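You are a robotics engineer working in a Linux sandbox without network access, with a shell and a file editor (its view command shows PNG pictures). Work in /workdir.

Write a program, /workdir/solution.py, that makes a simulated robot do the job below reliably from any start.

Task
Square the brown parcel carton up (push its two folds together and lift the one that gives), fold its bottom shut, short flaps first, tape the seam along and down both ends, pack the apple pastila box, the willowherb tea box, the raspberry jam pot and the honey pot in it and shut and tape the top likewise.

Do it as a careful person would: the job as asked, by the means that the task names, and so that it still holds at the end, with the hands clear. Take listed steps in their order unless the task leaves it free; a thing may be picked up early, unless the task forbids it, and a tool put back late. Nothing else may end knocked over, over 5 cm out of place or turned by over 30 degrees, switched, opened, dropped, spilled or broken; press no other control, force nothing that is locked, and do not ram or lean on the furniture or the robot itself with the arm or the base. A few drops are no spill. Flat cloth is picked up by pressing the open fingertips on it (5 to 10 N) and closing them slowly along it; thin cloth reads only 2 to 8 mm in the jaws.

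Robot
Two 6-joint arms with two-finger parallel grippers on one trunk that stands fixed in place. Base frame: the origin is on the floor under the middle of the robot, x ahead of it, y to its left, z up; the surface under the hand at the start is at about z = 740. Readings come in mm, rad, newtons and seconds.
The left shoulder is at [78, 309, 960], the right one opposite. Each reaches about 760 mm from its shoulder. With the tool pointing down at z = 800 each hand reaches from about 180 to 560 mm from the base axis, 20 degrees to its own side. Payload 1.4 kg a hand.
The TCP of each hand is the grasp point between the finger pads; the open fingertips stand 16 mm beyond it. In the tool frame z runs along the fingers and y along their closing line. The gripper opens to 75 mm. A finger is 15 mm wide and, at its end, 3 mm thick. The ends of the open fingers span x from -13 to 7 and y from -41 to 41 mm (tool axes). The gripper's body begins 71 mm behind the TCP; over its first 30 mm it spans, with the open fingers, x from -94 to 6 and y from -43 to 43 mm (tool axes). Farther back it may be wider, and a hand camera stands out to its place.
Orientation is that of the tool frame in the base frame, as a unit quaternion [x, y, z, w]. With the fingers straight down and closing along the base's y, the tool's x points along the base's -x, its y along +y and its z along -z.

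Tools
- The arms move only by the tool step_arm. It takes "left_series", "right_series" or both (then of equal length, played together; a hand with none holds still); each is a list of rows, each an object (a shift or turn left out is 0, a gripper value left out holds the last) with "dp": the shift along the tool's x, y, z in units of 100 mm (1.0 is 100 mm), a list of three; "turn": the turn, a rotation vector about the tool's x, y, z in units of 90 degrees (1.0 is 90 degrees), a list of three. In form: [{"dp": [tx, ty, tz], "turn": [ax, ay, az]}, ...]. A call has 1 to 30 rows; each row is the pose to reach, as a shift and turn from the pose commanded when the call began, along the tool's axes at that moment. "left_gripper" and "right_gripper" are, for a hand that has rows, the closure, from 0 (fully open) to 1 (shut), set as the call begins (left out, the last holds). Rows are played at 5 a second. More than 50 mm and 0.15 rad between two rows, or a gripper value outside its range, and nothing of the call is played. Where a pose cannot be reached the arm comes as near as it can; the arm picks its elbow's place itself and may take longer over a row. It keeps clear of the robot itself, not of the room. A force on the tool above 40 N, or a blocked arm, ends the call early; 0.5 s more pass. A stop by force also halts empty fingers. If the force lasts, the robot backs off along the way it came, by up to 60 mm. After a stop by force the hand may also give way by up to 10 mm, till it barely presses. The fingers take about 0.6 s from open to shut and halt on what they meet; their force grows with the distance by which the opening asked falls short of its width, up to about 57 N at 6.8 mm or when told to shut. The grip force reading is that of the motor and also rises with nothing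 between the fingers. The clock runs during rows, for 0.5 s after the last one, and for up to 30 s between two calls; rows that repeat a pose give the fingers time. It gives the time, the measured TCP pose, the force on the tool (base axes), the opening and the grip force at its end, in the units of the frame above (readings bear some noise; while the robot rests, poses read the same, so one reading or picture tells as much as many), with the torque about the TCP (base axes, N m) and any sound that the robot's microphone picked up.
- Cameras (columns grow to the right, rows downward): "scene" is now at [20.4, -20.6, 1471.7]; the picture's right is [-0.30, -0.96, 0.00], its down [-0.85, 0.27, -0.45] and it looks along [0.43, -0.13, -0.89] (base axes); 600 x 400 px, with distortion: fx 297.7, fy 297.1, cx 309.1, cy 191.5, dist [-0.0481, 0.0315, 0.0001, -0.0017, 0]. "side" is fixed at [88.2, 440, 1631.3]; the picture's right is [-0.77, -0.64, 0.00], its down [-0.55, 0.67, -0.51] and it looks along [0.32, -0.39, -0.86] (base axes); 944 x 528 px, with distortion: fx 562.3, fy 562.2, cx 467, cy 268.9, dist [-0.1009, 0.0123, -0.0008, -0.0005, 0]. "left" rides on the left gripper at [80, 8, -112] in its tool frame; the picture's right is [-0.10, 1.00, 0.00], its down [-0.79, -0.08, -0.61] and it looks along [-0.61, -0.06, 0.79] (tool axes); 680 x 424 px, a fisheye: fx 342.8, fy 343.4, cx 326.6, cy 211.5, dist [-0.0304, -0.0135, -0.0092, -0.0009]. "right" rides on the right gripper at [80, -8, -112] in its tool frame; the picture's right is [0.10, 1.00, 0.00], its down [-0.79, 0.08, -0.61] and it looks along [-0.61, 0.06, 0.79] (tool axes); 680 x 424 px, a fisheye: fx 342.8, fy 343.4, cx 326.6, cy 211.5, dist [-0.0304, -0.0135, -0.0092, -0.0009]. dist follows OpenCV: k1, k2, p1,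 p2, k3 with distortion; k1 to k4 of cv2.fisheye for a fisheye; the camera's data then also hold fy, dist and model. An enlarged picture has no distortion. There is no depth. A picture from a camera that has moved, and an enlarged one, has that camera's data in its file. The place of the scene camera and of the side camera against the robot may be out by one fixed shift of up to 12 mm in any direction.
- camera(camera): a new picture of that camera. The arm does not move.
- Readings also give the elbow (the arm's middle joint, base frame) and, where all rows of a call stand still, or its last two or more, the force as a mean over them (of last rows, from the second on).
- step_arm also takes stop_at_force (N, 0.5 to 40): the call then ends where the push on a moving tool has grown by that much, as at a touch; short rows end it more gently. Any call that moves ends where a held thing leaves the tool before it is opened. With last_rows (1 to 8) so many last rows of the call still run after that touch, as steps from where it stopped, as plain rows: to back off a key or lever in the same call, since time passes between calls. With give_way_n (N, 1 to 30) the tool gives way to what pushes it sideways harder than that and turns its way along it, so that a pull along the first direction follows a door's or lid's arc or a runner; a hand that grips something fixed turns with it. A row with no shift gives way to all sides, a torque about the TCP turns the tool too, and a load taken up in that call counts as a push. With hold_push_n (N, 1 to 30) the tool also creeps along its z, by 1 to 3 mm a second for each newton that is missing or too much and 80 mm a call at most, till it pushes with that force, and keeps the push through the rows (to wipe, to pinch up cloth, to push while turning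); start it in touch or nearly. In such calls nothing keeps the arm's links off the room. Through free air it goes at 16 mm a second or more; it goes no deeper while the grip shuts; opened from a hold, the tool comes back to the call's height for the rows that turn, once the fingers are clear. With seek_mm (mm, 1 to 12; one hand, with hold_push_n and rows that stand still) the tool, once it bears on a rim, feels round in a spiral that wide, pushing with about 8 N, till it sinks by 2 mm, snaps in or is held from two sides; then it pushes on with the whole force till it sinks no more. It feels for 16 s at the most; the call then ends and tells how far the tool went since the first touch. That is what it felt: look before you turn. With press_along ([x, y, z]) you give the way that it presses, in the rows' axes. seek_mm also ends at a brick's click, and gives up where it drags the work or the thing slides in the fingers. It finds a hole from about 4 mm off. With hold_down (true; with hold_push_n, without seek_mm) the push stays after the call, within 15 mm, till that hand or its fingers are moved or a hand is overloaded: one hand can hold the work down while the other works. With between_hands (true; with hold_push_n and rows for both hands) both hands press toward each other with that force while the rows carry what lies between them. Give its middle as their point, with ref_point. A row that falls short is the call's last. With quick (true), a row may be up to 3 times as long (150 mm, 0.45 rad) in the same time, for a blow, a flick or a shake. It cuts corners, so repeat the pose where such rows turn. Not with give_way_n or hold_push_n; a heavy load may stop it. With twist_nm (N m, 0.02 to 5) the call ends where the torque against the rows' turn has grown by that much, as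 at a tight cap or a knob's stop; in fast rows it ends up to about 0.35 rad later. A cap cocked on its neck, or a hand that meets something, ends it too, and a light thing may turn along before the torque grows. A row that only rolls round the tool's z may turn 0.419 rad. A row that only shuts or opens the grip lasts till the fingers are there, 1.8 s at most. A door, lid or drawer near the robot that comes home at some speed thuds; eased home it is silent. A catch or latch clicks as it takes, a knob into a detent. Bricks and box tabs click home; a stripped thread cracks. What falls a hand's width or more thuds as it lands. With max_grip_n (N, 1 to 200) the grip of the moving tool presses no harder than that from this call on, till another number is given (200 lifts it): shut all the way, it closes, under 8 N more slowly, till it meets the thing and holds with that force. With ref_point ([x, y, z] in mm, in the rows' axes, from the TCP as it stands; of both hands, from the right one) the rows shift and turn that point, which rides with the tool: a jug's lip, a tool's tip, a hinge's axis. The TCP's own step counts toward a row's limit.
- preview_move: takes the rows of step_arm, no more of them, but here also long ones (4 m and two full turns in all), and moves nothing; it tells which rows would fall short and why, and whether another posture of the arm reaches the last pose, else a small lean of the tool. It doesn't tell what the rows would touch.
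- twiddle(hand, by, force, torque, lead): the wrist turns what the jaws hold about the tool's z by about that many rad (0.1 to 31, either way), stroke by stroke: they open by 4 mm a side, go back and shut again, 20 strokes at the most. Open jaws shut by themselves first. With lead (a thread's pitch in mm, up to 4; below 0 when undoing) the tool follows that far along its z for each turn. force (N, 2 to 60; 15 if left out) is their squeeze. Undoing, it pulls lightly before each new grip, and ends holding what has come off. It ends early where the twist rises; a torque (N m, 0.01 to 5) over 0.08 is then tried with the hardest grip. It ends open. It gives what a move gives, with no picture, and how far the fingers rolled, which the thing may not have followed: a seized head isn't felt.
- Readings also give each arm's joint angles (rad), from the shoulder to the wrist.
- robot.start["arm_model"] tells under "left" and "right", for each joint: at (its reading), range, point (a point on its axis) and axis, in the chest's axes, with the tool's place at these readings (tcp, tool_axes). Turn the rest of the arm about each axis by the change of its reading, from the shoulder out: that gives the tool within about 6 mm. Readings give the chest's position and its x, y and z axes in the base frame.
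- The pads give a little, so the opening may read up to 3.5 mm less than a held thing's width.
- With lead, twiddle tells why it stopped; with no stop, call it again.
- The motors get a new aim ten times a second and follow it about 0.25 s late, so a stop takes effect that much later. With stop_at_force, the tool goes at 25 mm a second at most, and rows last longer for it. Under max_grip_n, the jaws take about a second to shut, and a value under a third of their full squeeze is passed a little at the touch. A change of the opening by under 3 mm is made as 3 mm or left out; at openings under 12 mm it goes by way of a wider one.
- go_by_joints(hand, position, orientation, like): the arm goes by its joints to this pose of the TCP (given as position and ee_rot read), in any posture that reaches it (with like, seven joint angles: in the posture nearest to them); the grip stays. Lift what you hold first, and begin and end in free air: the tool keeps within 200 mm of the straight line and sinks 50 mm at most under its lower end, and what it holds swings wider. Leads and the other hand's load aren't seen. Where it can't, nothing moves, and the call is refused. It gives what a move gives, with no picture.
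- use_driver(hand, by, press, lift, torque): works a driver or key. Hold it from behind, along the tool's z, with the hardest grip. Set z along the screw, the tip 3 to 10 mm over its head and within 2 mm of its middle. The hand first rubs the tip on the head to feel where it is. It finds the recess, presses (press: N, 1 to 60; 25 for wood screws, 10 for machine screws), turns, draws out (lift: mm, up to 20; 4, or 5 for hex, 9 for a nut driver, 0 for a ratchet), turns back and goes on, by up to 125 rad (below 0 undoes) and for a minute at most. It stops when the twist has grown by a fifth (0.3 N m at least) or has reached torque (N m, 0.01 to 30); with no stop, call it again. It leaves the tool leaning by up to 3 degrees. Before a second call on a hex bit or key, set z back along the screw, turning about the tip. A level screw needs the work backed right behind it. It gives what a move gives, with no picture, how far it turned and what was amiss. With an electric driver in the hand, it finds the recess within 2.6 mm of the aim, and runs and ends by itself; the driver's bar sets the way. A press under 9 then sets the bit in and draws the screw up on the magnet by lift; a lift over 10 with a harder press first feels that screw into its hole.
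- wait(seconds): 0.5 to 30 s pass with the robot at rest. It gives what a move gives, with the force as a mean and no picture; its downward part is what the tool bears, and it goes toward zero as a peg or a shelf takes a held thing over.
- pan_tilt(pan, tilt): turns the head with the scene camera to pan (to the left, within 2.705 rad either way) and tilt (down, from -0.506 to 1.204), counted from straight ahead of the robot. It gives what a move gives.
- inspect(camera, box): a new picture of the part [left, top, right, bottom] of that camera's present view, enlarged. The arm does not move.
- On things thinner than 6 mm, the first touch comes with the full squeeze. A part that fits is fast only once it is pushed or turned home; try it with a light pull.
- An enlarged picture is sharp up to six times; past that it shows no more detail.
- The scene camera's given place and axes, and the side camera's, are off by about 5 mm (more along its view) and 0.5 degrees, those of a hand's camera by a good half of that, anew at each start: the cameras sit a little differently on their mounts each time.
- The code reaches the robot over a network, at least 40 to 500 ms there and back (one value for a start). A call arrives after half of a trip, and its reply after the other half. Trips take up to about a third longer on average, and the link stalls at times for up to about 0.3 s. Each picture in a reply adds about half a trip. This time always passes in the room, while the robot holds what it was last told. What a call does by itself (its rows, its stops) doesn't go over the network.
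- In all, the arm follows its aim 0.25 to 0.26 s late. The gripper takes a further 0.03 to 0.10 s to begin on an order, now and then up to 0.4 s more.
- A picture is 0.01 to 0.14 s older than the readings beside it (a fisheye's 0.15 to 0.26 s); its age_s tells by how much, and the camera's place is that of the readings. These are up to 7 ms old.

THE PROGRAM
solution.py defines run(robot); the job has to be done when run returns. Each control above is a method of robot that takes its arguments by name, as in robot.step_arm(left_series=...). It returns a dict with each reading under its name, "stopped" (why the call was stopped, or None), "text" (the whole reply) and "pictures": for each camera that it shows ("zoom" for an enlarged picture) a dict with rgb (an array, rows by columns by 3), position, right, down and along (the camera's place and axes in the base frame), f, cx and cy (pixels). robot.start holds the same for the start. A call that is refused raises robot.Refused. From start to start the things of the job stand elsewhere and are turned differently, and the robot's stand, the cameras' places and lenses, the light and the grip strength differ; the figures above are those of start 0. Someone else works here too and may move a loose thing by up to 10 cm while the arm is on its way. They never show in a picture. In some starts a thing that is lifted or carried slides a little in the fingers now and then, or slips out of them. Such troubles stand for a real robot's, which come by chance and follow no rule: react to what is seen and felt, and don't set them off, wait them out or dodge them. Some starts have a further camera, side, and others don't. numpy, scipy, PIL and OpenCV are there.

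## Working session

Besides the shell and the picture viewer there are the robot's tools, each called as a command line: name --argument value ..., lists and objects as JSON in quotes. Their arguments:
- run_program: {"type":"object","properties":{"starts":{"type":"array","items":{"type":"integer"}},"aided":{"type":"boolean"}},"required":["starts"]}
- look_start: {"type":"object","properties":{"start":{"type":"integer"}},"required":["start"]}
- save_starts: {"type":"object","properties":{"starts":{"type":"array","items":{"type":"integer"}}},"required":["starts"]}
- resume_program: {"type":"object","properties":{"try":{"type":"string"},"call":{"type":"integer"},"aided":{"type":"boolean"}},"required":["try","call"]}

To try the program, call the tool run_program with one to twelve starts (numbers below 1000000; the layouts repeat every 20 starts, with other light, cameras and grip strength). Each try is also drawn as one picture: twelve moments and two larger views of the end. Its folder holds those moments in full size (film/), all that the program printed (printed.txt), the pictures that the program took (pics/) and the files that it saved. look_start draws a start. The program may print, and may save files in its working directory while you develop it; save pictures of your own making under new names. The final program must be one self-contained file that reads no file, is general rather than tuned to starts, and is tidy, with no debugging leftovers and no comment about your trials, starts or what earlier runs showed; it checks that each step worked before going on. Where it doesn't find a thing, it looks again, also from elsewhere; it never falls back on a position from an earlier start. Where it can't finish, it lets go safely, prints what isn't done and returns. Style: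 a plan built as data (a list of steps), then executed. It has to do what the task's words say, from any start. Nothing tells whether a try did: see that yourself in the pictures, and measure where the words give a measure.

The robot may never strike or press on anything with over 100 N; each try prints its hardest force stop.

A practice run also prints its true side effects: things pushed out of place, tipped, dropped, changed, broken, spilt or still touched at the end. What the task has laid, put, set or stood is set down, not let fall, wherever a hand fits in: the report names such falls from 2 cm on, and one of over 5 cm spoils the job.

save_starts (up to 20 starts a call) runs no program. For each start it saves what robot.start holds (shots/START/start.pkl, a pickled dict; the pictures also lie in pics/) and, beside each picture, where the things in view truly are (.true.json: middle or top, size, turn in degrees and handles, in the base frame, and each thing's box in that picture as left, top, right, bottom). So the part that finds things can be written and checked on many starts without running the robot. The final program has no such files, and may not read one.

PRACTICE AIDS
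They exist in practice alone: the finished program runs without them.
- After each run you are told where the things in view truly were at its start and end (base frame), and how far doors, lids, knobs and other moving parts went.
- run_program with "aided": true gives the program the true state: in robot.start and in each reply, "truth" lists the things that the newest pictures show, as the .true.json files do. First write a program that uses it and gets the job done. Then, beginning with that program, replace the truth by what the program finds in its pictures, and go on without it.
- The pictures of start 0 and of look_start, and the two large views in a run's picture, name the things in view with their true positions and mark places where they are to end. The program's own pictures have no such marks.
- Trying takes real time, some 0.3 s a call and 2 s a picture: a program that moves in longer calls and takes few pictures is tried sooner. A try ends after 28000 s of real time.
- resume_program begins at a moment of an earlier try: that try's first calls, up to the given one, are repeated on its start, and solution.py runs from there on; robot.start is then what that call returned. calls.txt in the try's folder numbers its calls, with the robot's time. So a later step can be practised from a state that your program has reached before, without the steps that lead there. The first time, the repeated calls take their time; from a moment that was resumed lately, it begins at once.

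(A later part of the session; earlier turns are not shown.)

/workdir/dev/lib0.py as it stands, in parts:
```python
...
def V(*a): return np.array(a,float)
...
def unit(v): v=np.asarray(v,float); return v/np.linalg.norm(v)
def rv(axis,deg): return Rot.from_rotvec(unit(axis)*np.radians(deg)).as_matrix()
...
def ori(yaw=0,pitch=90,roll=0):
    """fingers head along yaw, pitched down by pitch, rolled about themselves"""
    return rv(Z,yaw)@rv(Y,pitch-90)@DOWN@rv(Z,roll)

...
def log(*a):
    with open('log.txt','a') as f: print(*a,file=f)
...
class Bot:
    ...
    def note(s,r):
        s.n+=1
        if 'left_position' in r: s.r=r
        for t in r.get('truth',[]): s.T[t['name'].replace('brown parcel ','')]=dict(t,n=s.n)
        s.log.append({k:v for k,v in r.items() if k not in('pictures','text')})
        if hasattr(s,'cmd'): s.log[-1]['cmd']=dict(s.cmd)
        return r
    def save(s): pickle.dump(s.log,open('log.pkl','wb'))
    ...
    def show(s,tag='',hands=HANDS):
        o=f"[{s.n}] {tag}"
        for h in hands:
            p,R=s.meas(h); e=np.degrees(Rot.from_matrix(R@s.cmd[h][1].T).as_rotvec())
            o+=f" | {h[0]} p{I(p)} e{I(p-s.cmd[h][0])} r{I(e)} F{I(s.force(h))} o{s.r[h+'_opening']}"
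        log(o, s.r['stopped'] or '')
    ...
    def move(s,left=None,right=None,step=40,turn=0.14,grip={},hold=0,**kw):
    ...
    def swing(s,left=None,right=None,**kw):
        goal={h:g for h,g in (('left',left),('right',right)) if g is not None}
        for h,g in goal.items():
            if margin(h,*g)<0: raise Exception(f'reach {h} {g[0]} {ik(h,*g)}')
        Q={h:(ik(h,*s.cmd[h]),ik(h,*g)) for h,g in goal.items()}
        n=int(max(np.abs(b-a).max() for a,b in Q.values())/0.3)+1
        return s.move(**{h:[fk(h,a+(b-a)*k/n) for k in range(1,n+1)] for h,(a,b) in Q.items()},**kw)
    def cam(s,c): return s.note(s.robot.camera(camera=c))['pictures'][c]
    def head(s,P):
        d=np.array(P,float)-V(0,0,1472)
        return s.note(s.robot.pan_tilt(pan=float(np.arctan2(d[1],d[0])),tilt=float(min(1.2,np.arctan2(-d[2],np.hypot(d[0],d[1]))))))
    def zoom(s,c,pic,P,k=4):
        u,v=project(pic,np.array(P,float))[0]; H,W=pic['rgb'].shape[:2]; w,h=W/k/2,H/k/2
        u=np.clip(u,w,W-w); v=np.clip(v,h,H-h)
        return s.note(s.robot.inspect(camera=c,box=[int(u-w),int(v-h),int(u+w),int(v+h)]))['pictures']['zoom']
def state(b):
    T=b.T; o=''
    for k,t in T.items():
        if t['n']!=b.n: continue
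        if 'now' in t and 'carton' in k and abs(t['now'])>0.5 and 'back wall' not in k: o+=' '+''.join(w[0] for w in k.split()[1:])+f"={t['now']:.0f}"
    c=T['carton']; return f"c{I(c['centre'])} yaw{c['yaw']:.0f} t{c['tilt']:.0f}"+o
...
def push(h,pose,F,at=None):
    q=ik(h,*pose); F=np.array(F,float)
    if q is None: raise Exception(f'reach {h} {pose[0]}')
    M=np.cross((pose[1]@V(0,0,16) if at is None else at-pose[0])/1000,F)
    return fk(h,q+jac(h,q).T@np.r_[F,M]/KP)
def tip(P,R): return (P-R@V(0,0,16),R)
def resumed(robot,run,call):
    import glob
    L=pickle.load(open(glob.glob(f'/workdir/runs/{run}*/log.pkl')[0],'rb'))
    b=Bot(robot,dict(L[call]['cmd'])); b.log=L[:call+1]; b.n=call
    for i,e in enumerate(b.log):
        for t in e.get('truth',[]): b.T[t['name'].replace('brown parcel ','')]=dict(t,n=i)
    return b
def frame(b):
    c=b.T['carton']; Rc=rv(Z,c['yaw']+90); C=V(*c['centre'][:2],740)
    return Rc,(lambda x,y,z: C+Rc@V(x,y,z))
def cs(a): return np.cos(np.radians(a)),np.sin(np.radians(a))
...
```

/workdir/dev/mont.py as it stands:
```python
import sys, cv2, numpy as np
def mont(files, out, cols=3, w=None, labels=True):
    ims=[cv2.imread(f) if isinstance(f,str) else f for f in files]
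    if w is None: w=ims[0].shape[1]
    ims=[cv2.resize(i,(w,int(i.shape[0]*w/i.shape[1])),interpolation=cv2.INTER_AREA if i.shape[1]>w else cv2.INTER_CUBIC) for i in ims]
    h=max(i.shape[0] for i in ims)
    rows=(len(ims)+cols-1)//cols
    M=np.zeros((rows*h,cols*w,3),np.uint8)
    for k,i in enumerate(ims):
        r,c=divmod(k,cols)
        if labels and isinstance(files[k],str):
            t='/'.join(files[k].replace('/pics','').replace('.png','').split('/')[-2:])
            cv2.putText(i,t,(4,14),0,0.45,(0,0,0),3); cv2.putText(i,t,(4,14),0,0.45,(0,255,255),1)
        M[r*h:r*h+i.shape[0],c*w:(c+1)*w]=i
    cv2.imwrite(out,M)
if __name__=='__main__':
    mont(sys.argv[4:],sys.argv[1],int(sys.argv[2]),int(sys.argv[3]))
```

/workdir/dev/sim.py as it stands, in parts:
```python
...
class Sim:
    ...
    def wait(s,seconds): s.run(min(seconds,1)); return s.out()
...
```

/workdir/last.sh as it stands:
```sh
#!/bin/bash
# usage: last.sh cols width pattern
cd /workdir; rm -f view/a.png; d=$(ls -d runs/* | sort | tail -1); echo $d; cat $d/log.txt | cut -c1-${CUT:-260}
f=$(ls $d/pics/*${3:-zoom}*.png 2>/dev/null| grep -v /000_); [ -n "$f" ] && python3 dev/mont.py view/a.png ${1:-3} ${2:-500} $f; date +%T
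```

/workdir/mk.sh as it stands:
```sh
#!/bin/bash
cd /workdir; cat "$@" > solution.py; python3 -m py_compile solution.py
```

run_program --starts '[1]' --aided true

```text
start 1: the program ran to its end; ended at 34 s after 16 calls; force stops 0; side effects: parcel left is still touched; picture: runs/015_start1/film.png
truly, at the start (base frame, mm): brown parcel carton middle [449.0, -173.0, 742.0], turned -90.0 degrees; apple pastila box middle [503.0, 98.0, 765.0], turned -104.0 degrees; brown parcel carton inside top [404.0, -173.0, 813.0], turned -90.0 degrees; willowherb tea box middle [584.0, 79.0, 783.0], turned -104.0 degrees; raspberry jam pot middle [428.0, 162.0, 785.0], turned -104.0 degrees; honey pot middle [407.0, 76.0, 785.0], turned -104.0 degrees; brown parcel carton left bottom flap middle [366.0, -143.0, 748.0], turned to 0.0 degrees (shut 90.0, open 0.0); brown parcel carton front bottom flap middle [362.0, -173.0, 742.0], turned to 0.0 degrees (shut 90.0, open 0.0); brown parcel carton left wall middle [449.0, -143.0, 748.0], turned to 2.0 degrees (shut 90.0, open 0.0); brown parcel carton back bottom flap middle [362.0, -313.0, 751.0], turned to 0.0 degrees (shut 90.0, open 0.0); brown parcel carton back wall middle [448.0, -313.0, 751.0], turned to 178.0 degrees (shut 90.0, open 0.0); brown parcel carton left top flap middle [531.0, -143.0, 748.0], turned to 0.0 degrees (shut 90.0, open 0.0); brown parcel carton front top flap middle [535.0, -174.0, 742.0], turned to 0.0 degrees (shut 90.0, open 0.0); brown parcel carton back top flap middle [535.0, -313.0, 751.0], turned to 0.0 degrees (shut 90.0, open 0.0); parcel goods board middle [495.0, 100.0, 744.0], turned -104.0 degrees
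truly, at the end (base frame, mm): brown parcel carton middle [453.0, -173.0, 742.0], turned -89.0 degrees; apple pastila box middle [503.0, 98.0, 765.0], turned -104.0 degrees; brown parcel carton inside top [408.0, -173.0, 813.0], turned -89.0 degrees; willowherb tea box middle [584.0, 79.0, 783.0], turned -104.0 degrees; raspberry jam pot middle [428.0, 162.0, 785.0], turned -104.0 degrees; honey pot middle [407.0, 76.0, 785.0], turned -104.0 degrees; brown parcel carton left wall middle [452.0, -143.0, 748.0], turned to 2.0 degrees (shut 90.0, open 0.0); brown parcel carton back bottom flap middle [368.0, -314.0, 751.0], turned to -0.9 degrees (shut 90.0, open 0.0); brown parcel carton front top flap middle [539.0, -171.0, 742.0], turned to 0.0 degrees (shut 90.0, open 0.0); brown parcel carton left top flap middle [535.0, -141.0, 748.0], turned to 0.0 degrees (shut 90.0, open 0.0); brown parcel carton front bottom flap middle [366.0, -174.0, 742.0], turned to 0.0 degrees (shut 90.0, open 0.0); brown parcel carton left bottom flap middle [370.0, -144.0, 748.0], turned to 0.0 degrees (shut 90.0, open 0.0); brown parcel carton back wall middle [455.0, -313.0, 751.0], turned to 178.0 degrees (shut 90.0, open 0.0); brown parcel carton back top flap middle [541.0, -311.0, 751.0], turned to 0.0 degrees (shut 90.0, open 0.0); parcel goods board middle [495.0, 100.0, 744.0], turned -104.0 degrees; red tape gun middle [466.0, -557.0, 769.0], turned 10.0 degrees
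truly, parts that move: brown parcel carton left bottom flap turns from 90 (shut) to 0 (open) degrees: 0 at the start, 0 to 0 on the way, 0 at the end; brown parcel carton front bottom flap turns from 90 (shut) to 0 (open) degrees: 0 at the start, 0 to 0 on the way, 0 at the end; brown parcel carton left wall turns from 90 (shut) to 0 (open) degrees: 2 at the start, 2 to 2 on the way, 2 at the end; brown parcel carton back bottom flap turns from 90 (shut) to 0 (open) degrees: 0 at the start, -3.8 to 0 on the way, -0.9 at the end; brown parcel carton back wall turns from 90 (shut) to 0 (open) degrees: 178 at the start, 178 to 178 on the way, 178 at the end; brown parcel carton left top flap turns from 90 (shut) to 0 (open) degrees: 0 at the start, 0 to 0 on the way, 0 at the end; brown parcel carton front top flap turns from 90 (shut) to 0 (open) degrees: 0 at the start, 0 to 0 on the way, 0 at the end; brown parcel carton back top flap turns from 90 (shut) to 0 (open) degrees: 0 at the start, 0 to 0 on the way, 0 at the end
```

```bash
cd /workdir && ./last.sh 2 600
```

```text
runs/015_start1
[4]  | l p(469,-190,764) e(7,-7,21) r(-2,-2,0) F(-2,2,3) o0.0 | r p(314,-291,757) e(2,2,5) r(0,0,0) F(-1,0,4) o0.0 
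[5]  | l p(466,-187,758) e(69,-82,113) r(-19,-16,0) F(-1,2,15) o0.0 | r p(316,-292,756) e(-19,1,4) r(0,4,0) F(-5,2,9) o0.0 
[6] 0 | r p(327,-292,758) e(-46,-9,-12) r(-2,10,-1) F(-4,-1,0) o0.0 
c(452,-173,742) yaw-89 t0 lw=2
[7] 10 | r p(328,-291,763) e(-44,-9,-17) r(-2,9,-1) F(-3,-2,-1) o0.0 
c(452,-173,742) yaw-89 t0 lw=2 bbf=-4
[8] 20 | r p(350,-286,780) e(-12,-1,-7) r(-1,3,0) F(0,0,0) o0.0 
c(453,-173,742) yaw-89 t0 lw=2 bbf=-1
[9] 35 | r p(353,-287,794) e(-5,0,-4) r(-1,1,0) F(1,2,-1) o0.0 
c(453,-173,742) yaw-89 t0 lw=2 bbf=-1
[10] 55 | r p(359,-290,808) e(-4,-1,-3) r(0,0,0) F(-2,0,0) o0.0 
c(453,-173,742) yaw-89 t0 lw=2 bbf=-1
c(453,-173,742) yaw-89 t0 lw=2 bbf=-1
[13] on | r p(406,-303,807) e(-1,0,1) r(0,0,0) F(-1,0,1) o0.0 
c(453,-173,742) yaw-89 t0 lw=2 bbf=-1
c(453,-173,742) yaw-89 t0 lw=2 bbf=-1
c(453,-173,742) yaw-89 t0 lw=2 bbf=-1
08:49:24
```

View /workdir/view/a.png

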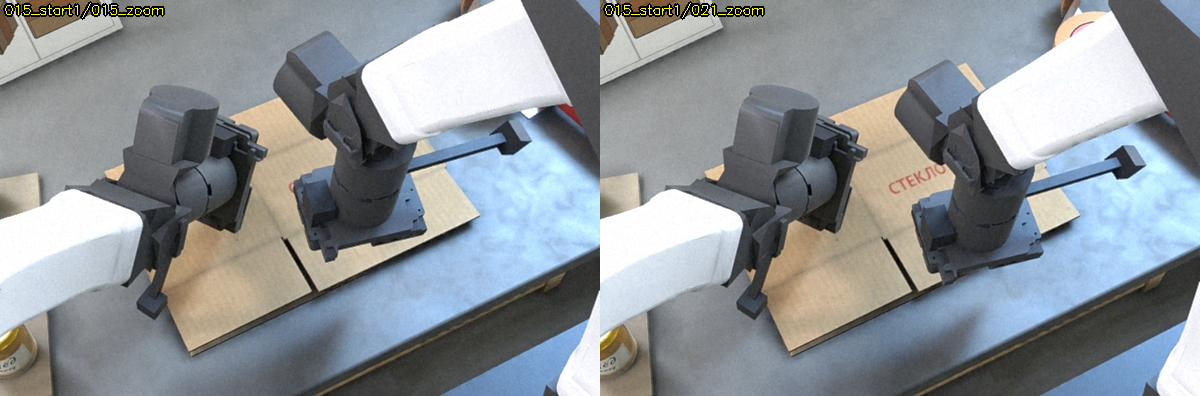

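```bash
cd /workdir && cat dev/e5.py; echo ------; cat dev/e3.py | head -30; cut -c1-220 runs/013_start1/log.txt
```

```text
def run(robot):
    b=resumed(robot,'012',17)
    c=b.T['carton']; Rc=rv(Z,c['yaw']+90); C=V(*c['centre'][:2],740)
    W=lambda x,y,z: C+Rc@V(x,y,z)
    RR=Rc@ori(0,82,80)
    p=b.cam('scene')
    def arc(a,r,F):
        c,s=np.cos(np.radians(a)),np.sin(np.radians(a))
        return push('right',tip(W(-52-r*c,-150,8+r*s-8),RR),Rc@V(c,0,-s)*F)
    for a in (0,10,20,35):
        b.move(right=arc(a,70,7),step=5); b.show(a); log(state(b))
    b.zoom('scene',p,W(0,-70,0),2.5)
    b.move(right=arc(35,85,0),step=15); b.show('off'); log(state(b))
    b.note(robot.wait(seconds=2)); log(state(b))
    b.move(right=[tip(W(-125,-150,30),RR),tip(W(-45,-150,45),RR)],step=10); b.show('on'); log(state(b))
    b.zoom('scene',p,W(0,-70,0),2.5)
    b.move(right=[tip(W(-125,-150,45),RR)],step=20); b.show('off'); log(state(b))
    b.note(robot.wait(seconds=10)); log(state(b))
    b.save()
------
def run(robot):
    b=resumed(robot,'007',13)
    c=b.T['carton']; Rc=rv(Z,c['yaw']+90); C=V(*c['centre'][:2],740)
    W=lambda x,y,z: C+Rc@V(x,y,z)
    RL=Rc@rv(X,-20)@ori(0,80); RR=Rc@rv(X,8)@ori(0,85)
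    b.move(left=tip(W(0,125,10),RL),right=tip(W(0,-265,10),RR))
    b.move(left=tip(W(-3,115,-8),RL),right=tip(W(-3,-255,-6),RR)); b.show()
    b.move(left=tip(W(-3,80,-10),RL),right=tip(W(-3,-220,-6),RR),step=10); b.show()
    p=b.cam('scene')
    for F,z in ((8,0),(14,0),(20,0),(20,10),(20,20),(27,20),(34,20),(34,30)):
        b.move(left=push('left',tip(W(-3,98,-6),RL),[0,-F,-6]),right=push('right',tip(W(-3,-248,z-4),RR),[0,F,0]),step=15,hold=2); b.show(f'{F} {z}'); log(state(b))
        if b.r['stopped'] or b.T['carton left wall']['now']>8: break
    b.zoom('scene',p,W(0,-70,0),2.5)
    b.cam('left'); b.cam('right')
    b.save()
[19] 0 | l p(443,-98,759) e(31,-31,57) r(-8,-6,0) F(-1,2,12) o0.0 | r p(368,-338,768) e(-19,-3,-9) r(-1,4,-1) F(-2,-1,-1) o0.0 
c(469,-176,742) yaw-80 t0 bbf=-1 lw=2 rw=2
[20] 10 | l p(444,-98,759) e(31,-31,57) r(-8,-6,0) F(-2,4,11) o0.0 | r p(378,-336,781) e(-6,-2,-6) r(0,1,0) F(-1,-1,-1) o0.0 
c(470,-176,742) yaw-80 t0 bbf=-1 lw=2 rw=2
[21] 20 | l p(444,-98,759) e(31,-31,57) r(-8,-6,0) F(-2,3,11) o0.0 | r p(375,-334,790) e(-6,-1,-5) r(0,1,0) F(-1,0,-2) o0.0 
c(470,-176,742) yaw-80 t0 bbf=-1 lw=2 rw=2
[22] 35 | l p(444,-98,759) e(31,-31,57) r(-8,-6,0) F(-1,3,11) o0.0 | r p(373,-332,801) e(-5,1,-4) r(0,1,0) F(0,-1,-1) o0.0 
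c(470,-176,742) yaw-80 t0 bbf=-1 lw=2 rw=2
[24] off | l p(444,-98,759) e(31,-31,57) r(-8,-6,0) F(-2,3,12) o0.0 | r p(327,-323,805) e(2,1,0) r(0,0,0) F(0,1,-1) o0.0 
c(470,-176,742) yaw-80 t0 bbf=-1 lw=2 rw=2
c(470,-176,742) yaw-80 t0 bbf=-1 lw=2 rw=2
[26] on | l p(444,-98,759) e(31,-31,57) r(-8,-6,0) F(-2,2,11) o0.0 | r p(400,-324,803) e(-2,0,2) r(0,-1,0) F(-2,0,0) o0.0 
c(470,-176,742) yaw-80 t0 bbf=-1 lw=2 rw=2
[28] off | l p(444,-98,759) e(31,-31,57) r(-8,-6,0) F(-1,4,12) o0.0 | r p(322,-322,800) e(0,2,-1) r(0,1,0) F(1,0,0) o0.0 
c(470,-176,742) yaw-80 t0 bbf=-1 lw=2 rw=2
c(470,-176,742) yaw-80 t0 bbf=-1 lw=2 rw=2
```

```bash
cd /workdir && cat > dev/e9.py <<'EOF'
def run(robot):
    b=Bot(robot); b.head([400,-200,780]); p=b.cam('scene')
    Rc,W=frame(b); RL=Rc@rv(X,-30)@ori(0,80); RR=Rc@rv(X,22)@ori(0,80)
    Zm=lambda: b.zoom('scene',p,W(0,-70,0),2.5)
    b.swing(left=tip(W(-10,115,130),RL),right=tip(W(-10,-252,80),RR),grip=dict(left=1,right=1))
    b.move(left=tip(W(-10,115,-14),RL),right=tip(W(-10,-252,-8),RR),step=15); b.show()
    lw=lambda: b.T['carton left wall']['now']
    for h in (6,10,13,16):
        Rc,W=frame(b)
        b.move(left=tip(W(-10,110,-12),RL),right=tip(W(-10,-250,h),RR),step=15); b.show(f'h{h}')
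        b.move(left=tip(W(-10,80,-12),RL),right=tip(W(-10,-222,h-3),RR),step=6); b.show()
        for F in (6,14):
            b.move(left=push('left',tip(W(-10,98,-6),RL),[0,-F,-4]),right=push('right',tip(W(-10,-240,h-3),RR),[0,F,0]),step=12,hold=2); b.show(F); log(state(b),lw())
            if lw()>6: break
        if lw()>6: break
    Zm()
    b.save()
EOF
./mk.sh dev/lib0.py dev/e9.py && rm -f log.txt && NOSNAP=1 python3 dev/sim.py 1 wall_f=0.001 wall_k=0.05 2>&1 | head -20
```

```text
   >> ['hits L_fm0:table=5 R_fp0:table=5']
[4]  | l p(438,-51,755) e(2,-1,15) r(-1,0,0) F(-1,2,7) o0 | r p(438,-433,756) e(2,-2,9) r(0,0,0) F(1,-1,4) o0 
   >> ['hits L_fm0:table=5 R_fp0:table=2']
[5] h6 | l p(438,-51,755) e(2,4,13) r(0,0,0) F(-7,8,7) o0 | r p(438,-433,758) e(2,-4,-2) r(0,0,0) F(5,-4,-1) o0 
   >> ['hits L_fm0:table=11 R_fm0:rw=3 L_fp0:fw=3 R_fp0:table=1']
[6]  | l p(443,-61,755) e(7,25,14) r(2,1,1) F(-8,14,10) o0 | r p(436,-416,756) e(0,-15,-1) r(-2,0,0) F(5,-7,0) o0 
   >> ['hits L_fm0:table=9 L_fp0:fw=6 R_fm0:rw=5']
[7] 6 | l p(443,-60,755) e(15,26,8) r(4,0,3) F(5,5,8) o0 | r p(436,-416,758) e(9,-30,-4) r(-7,-3,0) F(-6,-1,1) o0 
c(449,-169,742) yaw-90 t0 rw=2 lw=2 1.7300741559345068
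   >> ['hits L_fm0:table=9 L_fp0:fw=13 R_fm0:rw=12 L_fm0:fw=1 R_fp0:rw=0']
[8] 14 | l p(443,-60,755) e(18,68,-23) r(12,3,7) F(3,15,8) o0 | r p(435,-415,759) e(21,-71,-15) r(-16,-6,0) F(-5,-10,1) o0 
c(449,-169,742) yaw-90 t0 ftf=1 fbf=-1 rtf=1 rw=2 btf=-2 bbf=1 ltf=-1 lbf=1 lw=2 1.7394405863703262
   >> ['hits L_fm0:table=9 L_fp0:fw=12 L_fm0:fw=1 R_fm0:rw=11']
[9] h10 | l p(443,-60,755) e(6,-9,13) r(-2,-1,0) F(5,-4,2) o0 | r p(434,-421,764) e(-2,4,0) r(1,0,0) F(-4,3,0) o0 
   >> ['hits L_fm0:table=6 L_fp0:fw=4 R_fm0:bw=4']
[10]  | l p(443,-61,755) e(7,20,14) r(2,1,1) F(-7,13,9) o0 | r p(437,-416,760) e(1,-19,-1) r(-3,0,0) F(5,-8,0) o0 
   >> ['hits L_fm0:table=7 L_fp0:fw=6 R_fm0:bw=6']
[11] 6 | l p(443,-60,755) e(15,22,8) r(3,0,3) F(5,4,7) o0 | r p(438,-416,763) e(11,-35,-4) r(-8,-3,0) F(-5,-2,1) o0 
c(449,-169,742) yaw-90 t0 rw=2 bbf=-1 lw=2 1.6613912648247489
   >> ['hits L_fm0:table=8 L_fp0:fw=13 R_fm0:bw=14 L_fm0:fw=1']
```

run_program --starts '[1]' --aided true

```text
start 1: the program ran to its end; ended at 37 s after 21 calls; force stops 0; side effects: parcel is still touched; parcel back is still touched; picture: runs/016_start1/film.png
truly, at the start (base frame, mm): brown parcel carton middle [449.0, -173.0, 742.0], turned -90.0 degrees; apple pastila box middle [503.0, 98.0, 765.0], turned -104.0 degrees; brown parcel carton inside top [404.0, -173.0, 813.0], turned -90.0 degrees; willowherb tea box middle [584.0, 79.0, 783.0], turned -104.0 degrees; raspberry jam pot middle [428.0, 162.0, 785.0], turned -104.0 degrees; honey pot middle [407.0, 76.0, 785.0], turned -104.0 degrees; brown parcel carton left bottom flap middle [366.0, -143.0, 748.0], turned to 0.0 degrees (shut 90.0, open 0.0); brown parcel carton front bottom flap middle [362.0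, -173.0, 742.0], turned to 0.0 degrees (shut 90.0, open 0.0); brown parcel carton left wall middle [449.0, -143.0, 748.0], turned to 2.0 degrees (shut 90.0, open 0.0); brown parcel carton back bottom flap middle [362.0, -313.0, 751.0], turned to 0.0 degrees (shut 90.0, open 0.0); brown parcel carton back wall middle [448.0, -313.0, 751.0], turned to 178.0 degrees (shut 90.0, open 0.0); brown parcel carton left top flap middle [531.0, -143.0, 748.0], turned to 0.0 degrees (shut 90.0, open 0.0); brown parcel carton front top flap middle [535.0, -174.0, 742.0], turned to 0.0 degrees (shut 90.0, open 0.0); brown parcel carton back top flap middle [535.0, -313.0, 751.0], turned to 0.0 degrees (shut 90.0, open 0.0); parcel goods board middle [495.0, 100.0, 744.0], turned -104.0 degrees
truly, at the end (base frame, mm): brown parcel carton middle [449.0, -171.0, 742.0], turned -90.0 degrees; apple pastila box middle [503.0, 98.0, 765.0], turned -104.0 degrees; brown parcel carton inside top [404.0, -171.0, 814.0], turned -90.0 degrees; willowherb tea box middle [584.0, 79.0, 783.0], turned -104.0 degrees; raspberry jam pot middle [428.0, 162.0, 785.0], turned -104.0 degrees; honey pot middle [407.0, 76.0, 785.0], turned -104.0 degrees; brown parcel carton left wall middle [449.0, -141.0, 751.0], turned to 4.3 degrees (shut 90.0, open 0.0); brown parcel carton right wall middle [448.0, -341.0, 747.0], turned to 4.3 degrees (shut 90.0, open 0.0); brown parcel carton right bottom flap middle [365.0, -340.0, 748.0], turned to -0.1 degrees (shut 90.0, open 0.0); brown parcel carton left bottom flap middle [367.0, -140.0, 752.0], turned to 0.0 degrees (shut 90.0, open 0.0); brown parcel carton back wall middle [448.0, -310.0, 757.0], turned to 175.7 degrees (shut 90.0, open 0.0);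 brown parcel carton left top flap middle [531.0, -141.0, 751.0], turned to 0.0 degrees (shut 90.0, open 0.0); brown parcel carton back bottom flap middle [362.0, -310.0, 757.0], turned to 0.1 degrees (shut 90.0, open 0.0); brown parcel carton front bottom flap middle [362.0, -170.0, 742.0], turned to 0.0 degrees (shut 90.0, open 0.0); red tape gun middle [466.0, -557.0, 769.0], turned 10.0 degrees; brown parcel carton back top flap middle [534.0, -311.0, 756.0], turned to 0.1 degrees (shut 90.0, open 0.0)
truly, parts that move: brown parcel carton left bottom flap turns from 90 (shut) to 0 (open) degrees: 0 at the start, 0 to 0 on the way, 0 at the end; brown parcel carton front bottom flap turns from 90 (shut) to 0 (open) degrees: 0 at the start, 0 to 0 on the way, 0 at the end; brown parcel carton left wall turns from 90 (shut) to 0 (open) degrees: 2 at the start, 2 to 4.3 on the way, 4.3 at the end; brown parcel carton back bottom flap turns from 90 (shut) to 0 (open) degrees: 0 at the start, 0 to 0.1 on the way, 0.1 at the end; brown parcel carton back wall turns from 90 (shut) to 0 (open) degrees: 178 at the start, 175.7 to 178 on the way, 175.7 at the end; brown parcel carton left top flap turns from 90 (shut) to 0 (open) degrees: 0 at the start, 0 to 0 on the way, 0 at the end; brown parcel carton front top flap turns from 90 (shut) to 0 (open) degrees: 0 at the start, 0 to 0 on the way, 0 at the end; brown parcel carton back top flap turns from 90 (shut) to 0 (open) degrees: 0 at the start, 0 to 0.1 on the way, 0.1 at the end
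```

```bash
cd /workdir && ./last.sh 2 600
```

```text
runs/016_start1
[4]  | l p(439,-51,752) e(3,-1,12) r(0,-1,0) F(-2,2,4) o0.0 | r p(439,-434,756) e(3,-3,9) r(-1,0,0) F(0,-1,6) o0.0 
[5] h6 | l p(439,-52,752) e(3,3,10) r(0,-1,0) F(-3,4,4) o0.0 | r p(437,-433,757) e(1,-4,-3) r(-1,0,0) F(-1,0,-1) o0.0 
[6]  | l p(442,-64,752) e(5,21,11) r(2,1,1) F(-5,9,6) o0.0 | r p(437,-418,756) e(1,-17,-1) r(-2,0,0) F(1,-4,1) o0.0 
[7] 6 | l p(441,-64,752) e(14,22,5) r(3,0,3) F(0,8,8) o0.0 | r p(437,-417,761) e(10,-31,-1) r(-7,-2,0) F(-1,-5,0) o0.0 
c(449,-170,743) yaw-90 t1 lw=2 2.0
[8] 14 | l p(440,-67,754) e(16,61,-24) r(11,2,6) F(0,14,3) o0.0 | r p(436,-414,760) e(22,-70,-13) r(-16,-7,1) F(0,-13,2) o0.0 
c(449,-170,743) yaw-90 t1 lw=2 2.0
[9] h10 | l p(444,-61,752) e(8,-9,10) r(-2,-2,0) F(2,-1,2) o0.0 | r p(437,-425,765) e(1,1,0) r(-1,0,0) F(0,0,-1) o0.0 
[10]  | l p(442,-65,752) e(5,17,11) r(1,0,1) F(-4,8,6) o0.0 | r p(438,-418,758) e(1,-21,-3) r(-3,0,-1) F(1,-4,1) o0.0 
[11] 6 | l p(441,-65,752) e(14,19,5) r(3,0,3) F(1,6,7) o0.0 | r p(438,-417,764) e(11,-35,-2) r(-8,-3,0) F(-2,-5,0) o0.0 
c(450,-171,744) yaw-90 t1 lw=2 2.0
[12] 14 | l p(441,-67,754) e(16,58,-24) r(11,2,6) F(1,15,7) o0.0 | r p(438,-415,763) e(23,-73,-14) r(-17,-7,1) F(1,-14,0) o0.0 
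c(450,-171,744) yaw-90 t1 lw=2 2.0
[13] h13 | l p(444,-61,751) e(6,-8,9) r(-1,-1,0) F(-1,0,2) o0.0 | r p(436,-426,768) e(-1,1,1) r(-1,0,0) F(-2,2,0) o0.0 
[14]  | l p(442,-65,753) e(5,18,11) r(1,1,1) F(-1,8,7) o0.0 | r p(437,-419,763) e(0,-20,-2) r(-3,-1,-1) F(1,-5,0) o0.0 
[15] 6 | l p(441,-65,753) e(13,20,6) r(3,0,2) F(2,6,6) o0.0 | r p(436,-418,766) e(8,-34,-3) r(-8,-3,0) F(-1,-5,0) o0.0 
c(449,-171,744) yaw-90 t1 lw=2 2.0
[16] 14 | l p(441,-67,754) e(15,59,-24) r(11,2,6) F(-1,15,6) o0.0 | r p(435,-415,766) e(20,-72,-15) r(-17,-6,1) F(-1,-12,0) o0.0 
c(449,-171,743) yaw-90 t1 lw=2 2.0
[17] h16 | l p(444,-61,752) e(8,-8,10) r(-1,-1,0) F(2,0,4) o0.0 | r p(434,-429,772) e(-2,-2,1) r(-1,0,0) F(-1,2,1) o0.0 
[18]  | l p(442,-65,752) e(5,18,11) r(1,1,1) F(-5,9,7) o0.0 | r p(438,-418,764) e(1,-20,-4) r(-3,-1,0) F(0,-4,2) o0.0 
[19] 6 | l p(441,-65,752) e(14,20,5) r(3,0,3) F(1,7,6) o0.0 | r p(436,-418,770) e(9,-34,-3) r(-8,-3,0) F(-1,-4,0) o0.0 
c(449,-171,744) yaw-90 t1 lw=2 2.0
[20] 14 | l p(441,-67,754) e(16,59,-24) r(11,2,6) F(1,15,7) o0.0 | r p(435,-415,770) e(20,-72,-14) r(-16,-6,1) F(-1,-12,1) o0.0 
c(449,-171,742) yaw-90 t0 lw=4 4.3
08:52:32
```

View /workdir/view/a.png

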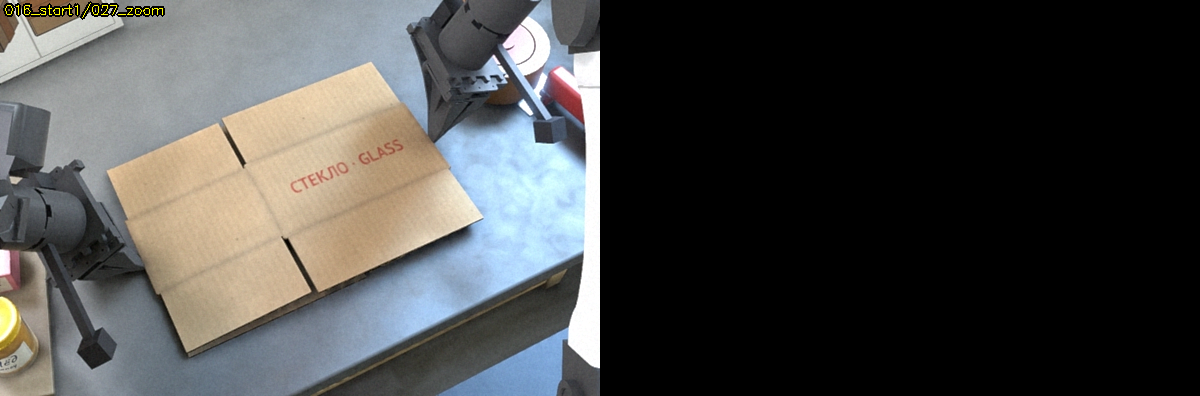

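```bash
cd /workdir && cat > dev/e10.py <<'EOF'
def run(robot):
    b=resumed(robot,'016',20); p=b.cam('scene')
    Rc,W=frame(b); RL=Rc@rv(X,-30)@ori(0,80); RR=Rc@rv(X,22)@ori(0,80)
    Zm=lambda: b.zoom('scene',p,W(0,-50,50),2.2)
    lw=lambda: b.T['carton left wall']['now']
    def arc(a,F,r=140):
        c,s=cs(a); C=V(-10,-100-r*c,3.5+r*s); d=unit(V(-10,100,3.5)-C)
        return dict(left=push('left',tip(W(-10,98,-6),RL),Rc@V(0,-max(F,3),-4)),right=push('right',tip(W(*C)+Z*3,RR),Rc@d*F))
    for a,F in ((8,14),(15,12),(25,8),(35,5),(35,2),(35,0)):
        b.move(**arc(a,F),step=8); b.show(f'{a} {F}'); log(state(b),lw())
    Zm()
    b.move(**arc(50,3),step=8); b.show(); log(state(b),lw())
    Zm()
    b.move(**arc(40,0,175),step=8); b.show(); log(state(b),lw())
    b.note(robot.wait(seconds=5)); log(state(b),lw())
    b.save()
EOF
./mk.sh dev/lib0.py dev/e10.py
```

```text
(no output)
```

resume_program --try "016_start1" --call 20 --aided true

```text
start 1: the program ran to its end; ended at 55 s after 12 calls; force stops 0; side effects: none; picture: runs/017_start1/film.png
truly, at the start (base frame, mm): brown parcel carton middle [449.0, -173.0, 742.0], turned -90.0 degrees; apple pastila box middle [503.0, 98.0, 765.0], turned -104.0 degrees; brown parcel carton inside top [404.0, -173.0, 813.0], turned -90.0 degrees; willowherb tea box middle [584.0, 79.0, 783.0], turned -104.0 degrees; raspberry jam pot middle [428.0, 162.0, 785.0], turned -104.0 degrees; honey pot middle [407.0, 76.0, 785.0], turned -104.0 degrees; brown parcel carton left bottom flap middle [366.0, -143.0, 748.0], turned to 0.0 degrees (shut 90.0, open 0.0); brown parcel carton front bottom flap middle [362.0, -173.0, 742.0], turned to 0.0 degrees (shut 90.0, open 0.0);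 brown parcel carton left wall middle [449.0, -143.0, 748.0], turned to 2.0 degrees (shut 90.0, open 0.0); brown parcel carton back bottom flap middle [362.0, -313.0, 751.0], turned to 0.0 degrees (shut 90.0, open 0.0); brown parcel carton back wall middle [448.0, -313.0, 751.0], turned to 178.0 degrees (shut 90.0, open 0.0); brown parcel carton left top flap middle [531.0, -143.0, 748.0], turned to 0.0 degrees (shut 90.0, open 0.0); brown parcel carton front top flap middle [535.0, -174.0, 742.0], turned to 0.0 degrees (shut 90.0, open 0.0); brown parcel carton back top flap middle [535.0, -313.0, 751.0], turned to 0.0 degrees (shut 90.0, open 0.0); parcel goods board middle [495.0, 100.0, 744.0], turned -104.0 degrees
truly, at the end (base frame, mm): brown parcel carton middle [448.0, -173.0, 742.0], turned -91.0 degrees; apple pastila box middle [503.0, 98.0, 765.0], turned -104.0 degrees; brown parcel carton inside top [404.0, -172.0, 813.0], turned -91.0 degrees; willowherb tea box middle [584.0, 79.0, 783.0], turned -104.0 degrees; raspberry jam pot middle [428.0, 162.0, 785.0], turned -104.0 degrees; honey pot middle [407.0, 76.0, 785.0], turned -104.0 degrees; brown parcel carton left wall middle [449.0, -143.0, 748.0], turned to 2.0 degrees (shut 90.0, open 0.0); brown parcel carton left bottom flap middle [366.0, -142.0, 748.0], turned to 0.1 degrees (shut 90.0, open 0.0); brown parcel carton left top flap middle [531.0, -143.0, 748.0], turned to 0.1 degrees (shut 90.0, open 0.0); brown parcel carton front bottom flap middle [362.0, -172.0, 742.0], turned to 0.1 degrees (shut 90.0, open 0.0); brown parcel carton right wall middle [447.0, -343.0, 744.0], turned to 2.0 degrees (shut 90.0, open 0.0); brown parcel carton front top flap middle [535.0, -173.0, 742.0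], turned to 0.1 degrees (shut 90.0, open 0.0); brown parcel carton back wall middle [447.0, -313.0, 751.0], turned to 178.0 degrees (shut 90.0, open 0.0); brown parcel carton right bottom flap middle [364.0, -342.0, 744.0], turned to 0.0 degrees (shut 90.0, open 0.0); parcel goods board middle [495.0, 100.0, 744.0], turned -104.0 degrees; brown parcel carton back bottom flap middle [361.0, -312.0, 750.0], turned to 0.3 degrees (shut 90.0, open 0.0)
truly, parts that move: brown parcel carton left bottom flap turns from 90 (shut) to 0 (open) degrees: 0 at the start, 0 to 0.1 on the way, 0.1 at the end; brown parcel carton front bottom flap turns from 90 (shut) to 0 (open) degrees: 0 at the start, 0 to 0.1 on the way, 0.1 at the end; brown parcel carton left wall turns from 90 (shut) to 0 (open) degrees: 2 at the start, 2 to 12.3 on the way, 2 at the end; brown parcel carton back bottom flap turns from 90 (shut) to 0 (open) degrees: 0 at the start, 0 to 0.3 on the way, 0.3 at the end; brown parcel carton back wall turns from 90 (shut) to 0 (open) degrees: 178 at the start, 167.7 to 178 on the way, 178 at the end; brown parcel carton left top flap turns from 90 (shut) to 0 (open) degrees: 0 at the start, 0 to 0.1 on the way, 0.1 at the end; brown parcel carton front top flap turns from 90 (shut) to 0 (open) degrees: 0 at the start, 0 to 0.1 on the way, 0.1 at the end; brown parcel carton back top flap turns from 90 (shut) to 0 (open) degrees: 0 at the start, 0 to 0.3 on the way, 0.3 at the end
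```

```bash
cd /workdir && ./last.sh 2 500
```

```text
runs/017_start1
[22] 8 14 | l p(441,-67,754) e(16,59,-24) r(11,2,6) F(1,14,7) o0.0 | r p(435,-414,771) e(21,-72,-24) r(-16,-6,1) F(0,-15,-1) o0.0 
c(449,-171,742) yaw-90 t0 lw=4 4.5
[23] 15 12 | l p(441,-66,753) e(15,50,-17) r(9,1,5) F(1,13,5) o0.0 | r p(431,-413,787) e(14,-63,-20) r(-13,-5,0) F(0,-12,0) o0.0 
c(448,-171,742) yaw-91 t0 lw=11 11.3
[24] 25 8 | l p(441,-66,753) e(14,30,-2) r(5,0,3) F(0,8,7) o0.0 | r p(431,-410,810) e(6,-47,-14) r(-9,-3,0) F(-1,-10,0) o0.0 
c(447,-171,748) yaw-91 t3 lw=12 12.3
[25] 35 5 | l p(441,-65,752) e(14,14,8) r(2,-1,2) F(-1,7,5) o0.0 | r p(437,-407,830) e(8,-40,-12) r(-7,-3,0) F(-1,-8,0) o0.0 
c(449,-170,754) yaw-90 t7 lw=12 12.3
[26] 35 2 | l p(442,-64,752) e(15,4,15) r(-1,-2,1) F(1,5,5) o0.0 | r p(439,-408,834) e(5,-26,-8) r(-5,-2,0) F(1,-6,0) o0.0 
c(450,-170,758) yaw-90 t9 lw=8 7.9
[27] 35 0 | l p(441,-64,752) e(15,4,15) r(-1,-2,1) F(0,4,5) o0.0 | r p(439,-409,834) e(3,-17,-8) r(-3,-1,0) F(0,-4,-1) o0.0 
c(450,-170,759) yaw-90 t10 lw=7 6.7
[29]  | l p(441,-64,752) e(15,4,15) r(-1,-2,1) F(0,5,5) o0.0 | r p(446,-398,863) e(14,-44,-5) r(-8,-4,-1) F(0,-8,1) o0.0 
c(452,-167,768) yaw-88 t15 lw=7 6.6
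[31]  | l p(441,-64,752) e(15,4,15) r(-1,-2,1) F(0,4,4) o0.0 | r p(435,-412,875) e(-1,-1,1) r(-1,0,0) F(-3,3,0) o0.0 
c(448,-173,742) yaw-91 t0 lw=2 2.0
c(448,-173,742) yaw-91 t0 lw=2 2.0
08:54:54
```

View /workdir/view/a.png

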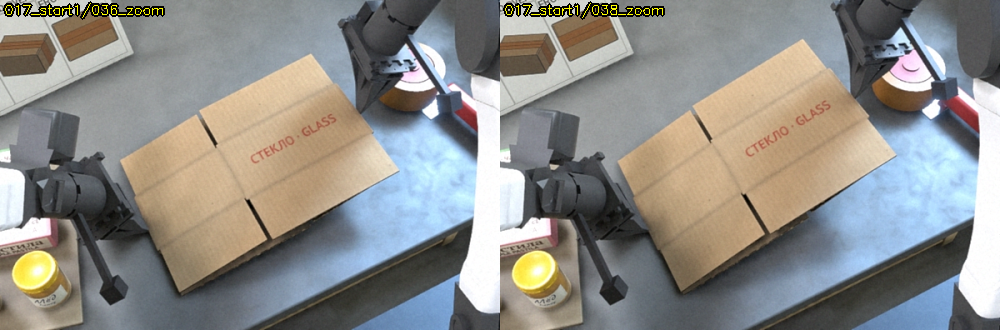

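```bash
cd /workdir && cat > dev/e10.py <<'EOF'
def run(robot):
    b=resumed(robot,'016',20); p=b.cam('scene')
    Rc,W=frame(b); RL=Rc@rv(X,-30)@ori(0,80); RR=Rc@rv(X,22)@ori(0,80)
    Zm=lambda: b.zoom('scene',p,W(0,0,70),2.0)
    lw=lambda: b.T['carton left wall']['now']
    def arc(a,F,r=140):
        c,s=cs(a); C=V(-10,-100-r*c,3.5+r*s); d=unit(V(-10,100,3.5)-C)
        return dict(left=push('left',tip(W(-10,98,-6),RL),Rc@V(0,-max(F*d[1],2),-4)),right=push('right',tip(W(*C),RR),Rc@d*F))
    for a,F in ((15,13),(25,13),(35,12),(45,11),(60,9),(75,8),(90,7),(90,3)):
        b.move(**arc(a,F),step=8); b.show(f'{a} {F}',['right']); log(state(b),lw())
    Zm()
    for a in (90,80,70,60,45,30):
        b.move(**arc(a,0,143),step=8); b.show(f'{a}',['right']); log(state(b),lw())
        if lw()>a+12: break
    b.note(robot.wait(seconds=10)); log(state(b),lw())
    Zm()
    b.save()
EOF
./mk.sh dev/lib0.py dev/e10.py
```

```text
(no output)
```

resume_program --try "016_start1" --call 20 --aided true

```text
start 1: the program ran to its end; ended at 69 s after 18 calls; force stops 0; side effects: parcel is still touched; parcel right is still touched; parcel back is still touched; picture: runs/018_start1/film.png
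truly, at the start (base frame, mm): brown parcel carton middle [449.0, -173.0, 742.0], turned -90.0 degrees; apple pastila box middle [503.0, 98.0, 765.0], turned -104.0 degrees; brown parcel carton inside top [404.0, -173.0, 813.0], turned -90.0 degrees; willowherb tea box middle [584.0, 79.0, 783.0], turned -104.0 degrees; raspberry jam pot middle [428.0, 162.0, 785.0], turned -104.0 degrees; honey pot middle [407.0, 76.0, 785.0], turned -104.0 degrees; brown parcel carton left bottom flap middle [366.0, -143.0, 748.0], turned to 0.0 degrees (shut 90.0, open 0.0); brown parcel carton front bottom flap middle [362.0, -173.0, 742.0], turned to 0.0 degrees (shut 90.0, open 0.0); brown parcel carton left wall middle [449.0, -143.0, 748.0], turned to 2.0 degrees (shut 90.0, open 0.0); brown parcel carton back bottom flap middle [362.0, -313.0, 751.0], turned to 0.0 degrees (shut 90.0, open 0.0); brown parcel carton back wall middle [448.0, -313.0, 751.0], turned to 178.0 degrees (shut 90.0, open 0.0); brown parcel carton left top flap middle [531.0, -143.0, 748.0], turned to 0.0 degrees (shut 90.0, open 0.0); brown parcel carton front top flap middle [535.0, -174.0, 742.0], turned to 0.0 degrees (shut 90.0, open 0.0); brown parcel carton back top flap middle [535.0, -313.0, 751.0], turned to 0.0 degrees (shut 90.0, open 0.0); parcel goods board middle [495.0, 100.0, 744.0], turned -104.0 degrees
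truly, at the end (base frame, mm): brown parcel carton middle [448.0, -172.0, 742.0], turned -91.0 degrees; apple pastila box middle [503.0, 98.0, 765.0], turned -104.0 degrees; brown parcel carton inside top [403.0, -171.0, 814.0], turned -91.0 degrees; willowherb tea box middle [584.0, 79.0, 783.0], turned -104.0 degrees; raspberry jam pot middle [428.0, 162.0, 785.0], turned -104.0 degrees; honey pot middle [407.0, 76.0, 785.0], turned -104.0 degrees; brown parcel carton left wall middle [448.0, -130.0, 783.0], turned to 32.5 degrees (shut 90.0, open 0.0); brown parcel carton right wall middle [446.0, -332.0, 780.0], turned to 32.5 degrees (shut 90.0, open 0.0); brown parcel carton left bottom flap middle [366.0, -129.0, 783.0], turned to 0.0 degrees (shut 90.0, open 0.0); brown parcel carton back wall middle [446.0, -290.0, 821.0], turned to 147.5 degrees (shut 90.0, open 0.0); brown parcel carton right bottom flap middle [363.0, -331.0, 780.0], turned to -0.1 degrees (shut 90.0, open 0.0); brown parcel carton left top flap middle [531.0, -131.0, 783.0], turned to 0.0 degrees (shut 90.0, open 0.0); brown parcel carton back bottom flap middle [360.0, -288.0, 821.0], turned to 0.1 degrees (shut 90.0, open 0.0); brown parcel carton front bottom flap middle [362.0, -170.0, 742.0], turned to 0.1 degrees (shut 90.0, open 0.0); brown parcel carton back top flap middle [533.0, -291.0, 821.0], turned to 0.1 degrees (shut 90.0, open 0.0); brown parcel carton front top flap middle [534.0, -173.0, 742.0], turned to 0.1 degrees (shut 90.0, open 0.0)
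truly, parts that move: brown parcel carton left bottom flap turns from 90 (shut) to 0 (open) degrees: 0 at the start, 0 to 0 on the way, 0 at the end; brown parcel carton front bottom flap turns from 90 (shut) to 0 (open) degrees: 0 at the start, 0 to 0.1 on the way, 0.1 at the end; brown parcel carton left wall turns from 90 (shut) to 0 (open) degrees: 2 at the start, 2 to 97.3 on the way, 32.5 at the end; brown parcel carton back bottom flap turns from 90 (shut) to 0 (open) degrees: 0 at the start, 0 to 0.1 on the way, 0.1 at the end; brown parcel carton back wall turns from 90 (shut) to 0 (open) degrees: 178 at the start, 82.7 to 178 on the way, 147.5 at the end; brown parcel carton left top flap turns from 90 (shut) to 0 (open) degrees: 0 at the start, 0 to 0 on the way, 0 at the end; brown parcel carton front top flap turns from 90 (shut) to 0 (open) degrees: 0 at the start, 0 to 0.1 on the way, 0.1 at the end; brown parcel carton back top flap turns from 90 (shut) to 0 (open) degrees: 0 at the start, 0 to 0.1 on the way, 0.1 at the end
```

```bash
cd /workdir && ./last.sh 2 500
```

```text
runs/018_start1
[22] 15 13 | r p(432,-413,786) e(16,-68,-19) r(-15,-5,1) F(0,-14,-1) o0.0 
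c(448,-171,742) yaw-91 t0 lw=11 rw=11 10.6
[23] 25 13 | r p(432,-405,810) e(15,-66,-16) r(-14,-5,0) F(-1,-15,3) o0.0 
c(447,-171,742) yaw-91 t0 lw=21 rw=21 21.3
[24] 35 12 | r p(434,-393,834) e(15,-58,-9) r(-12,-5,0) F(0,-12,5) o0.0 
c(448,-171,742) yaw-91 t0 lw=33 rw=33 32.9
[25] 45 11 | r p(434,-376,856) e(13,-49,-4) r(-11,-4,0) F(1,-11,4) o0.0 
c(448,-171,742) yaw-91 t0 lw=45 rw=45 44.7
[26] 60 9 | r p(435,-340,883) e(11,-29,5) r(-6,-3,-1) F(2,-7,9) o0.0 
c(448,-172,743) yaw-91 t0 lw=64 rw=64 64.5
[27] 75 8 | r p(436,-297,897) e(10,-13,6) r(-2,-2,0) F(3,-3,4) o0.0 
c(448,-173,743) yaw-91 t1 lw=84 rw=84 83.6
[28] 90 7 | r p(436,-264,898) e(8,-10,5) r(0,-2,-1) F(2,-4,4) o0.0 
c(447,-173,743) yaw-91 t1 lw=97 rw=97 97.3
[29] 90 3 | r p(436,-267,898) e(3,0,2) r(1,-1,0) F(1,0,3) o0.0 
c(447,-173,743) yaw-91 t1 lw=96 rw=96 96.5
[31] 90 | r p(436,-275,900) e(0,2,-1) r(1,0,0) F(0,0,1) o0.0 
c(447,-173,743) yaw-91 t1 lw=93 rw=93 93.4
[32] 80 | r p(435,-300,900) e(-1,2,1) r(0,0,0) F(-2,0,0) o0.0 
c(447,-173,743) yaw-91 t1 lw=82 rw=82 82.2
[33] 70 | r p(435,-326,893) e(-2,0,1) r(0,0,0) F(-2,1,0) o0.0 
c(447,-173,742) yaw-91 t0 lw=72 rw=72 71.9
[34] 60 | r p(436,-349,882) e(0,-1,0) r(0,0,0) F(-1,1,0) o0.0 
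c(448,-173,742) yaw-91 t0 lw=62 rw=62 61.6
[35] 45 | r p(433,-377,861) e(-3,1,2) r(-1,1,0) F(-2,1,0) o0.0 
c(448,-172,742) yaw-91 t0 lw=48 rw=48 47.6
[36] 30 | r p(433,-401,833) e(-3,0,3) r(-1,1,0) F(-1,1,0) o0.0 
c(448,-172,742) yaw-91 t0 lw=32 rw=32 32.5
c(448,-172,742) yaw-91 t0 lw=32 rw=32 32.5
08:57:02
```

View /workdir/view/a.png

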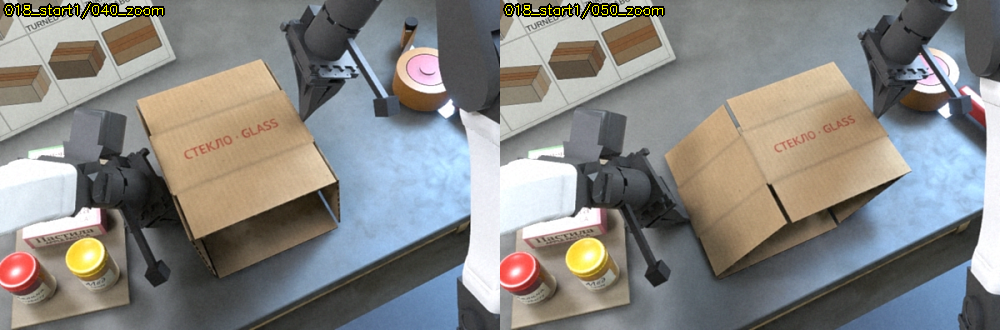

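```bash
cd /workdir && cat > dev/e11.py <<'EOF'
def run(robot):
    b=resumed(robot,'018',29); p=b.cam('scene')
    Rc,W=frame(b); RL=Rc@rv(X,-30)@ori(0,80); RR=Rc@rv(X,22)@ori(0,80)
    lw=lambda: b.T['carton left wall']['now']
    b.move(right=tip(W(-10,-100,185),RR),step=10); log(b.r['clock'],state(b),lw())
    for t in (0.5,0.5,1,3,10):
        b.note(robot.wait(seconds=t)); log(b.r['clock'],state(b),lw())
    b.save()
EOF
./mk.sh dev/lib0.py dev/e11.py
```

```text
(no output)
```

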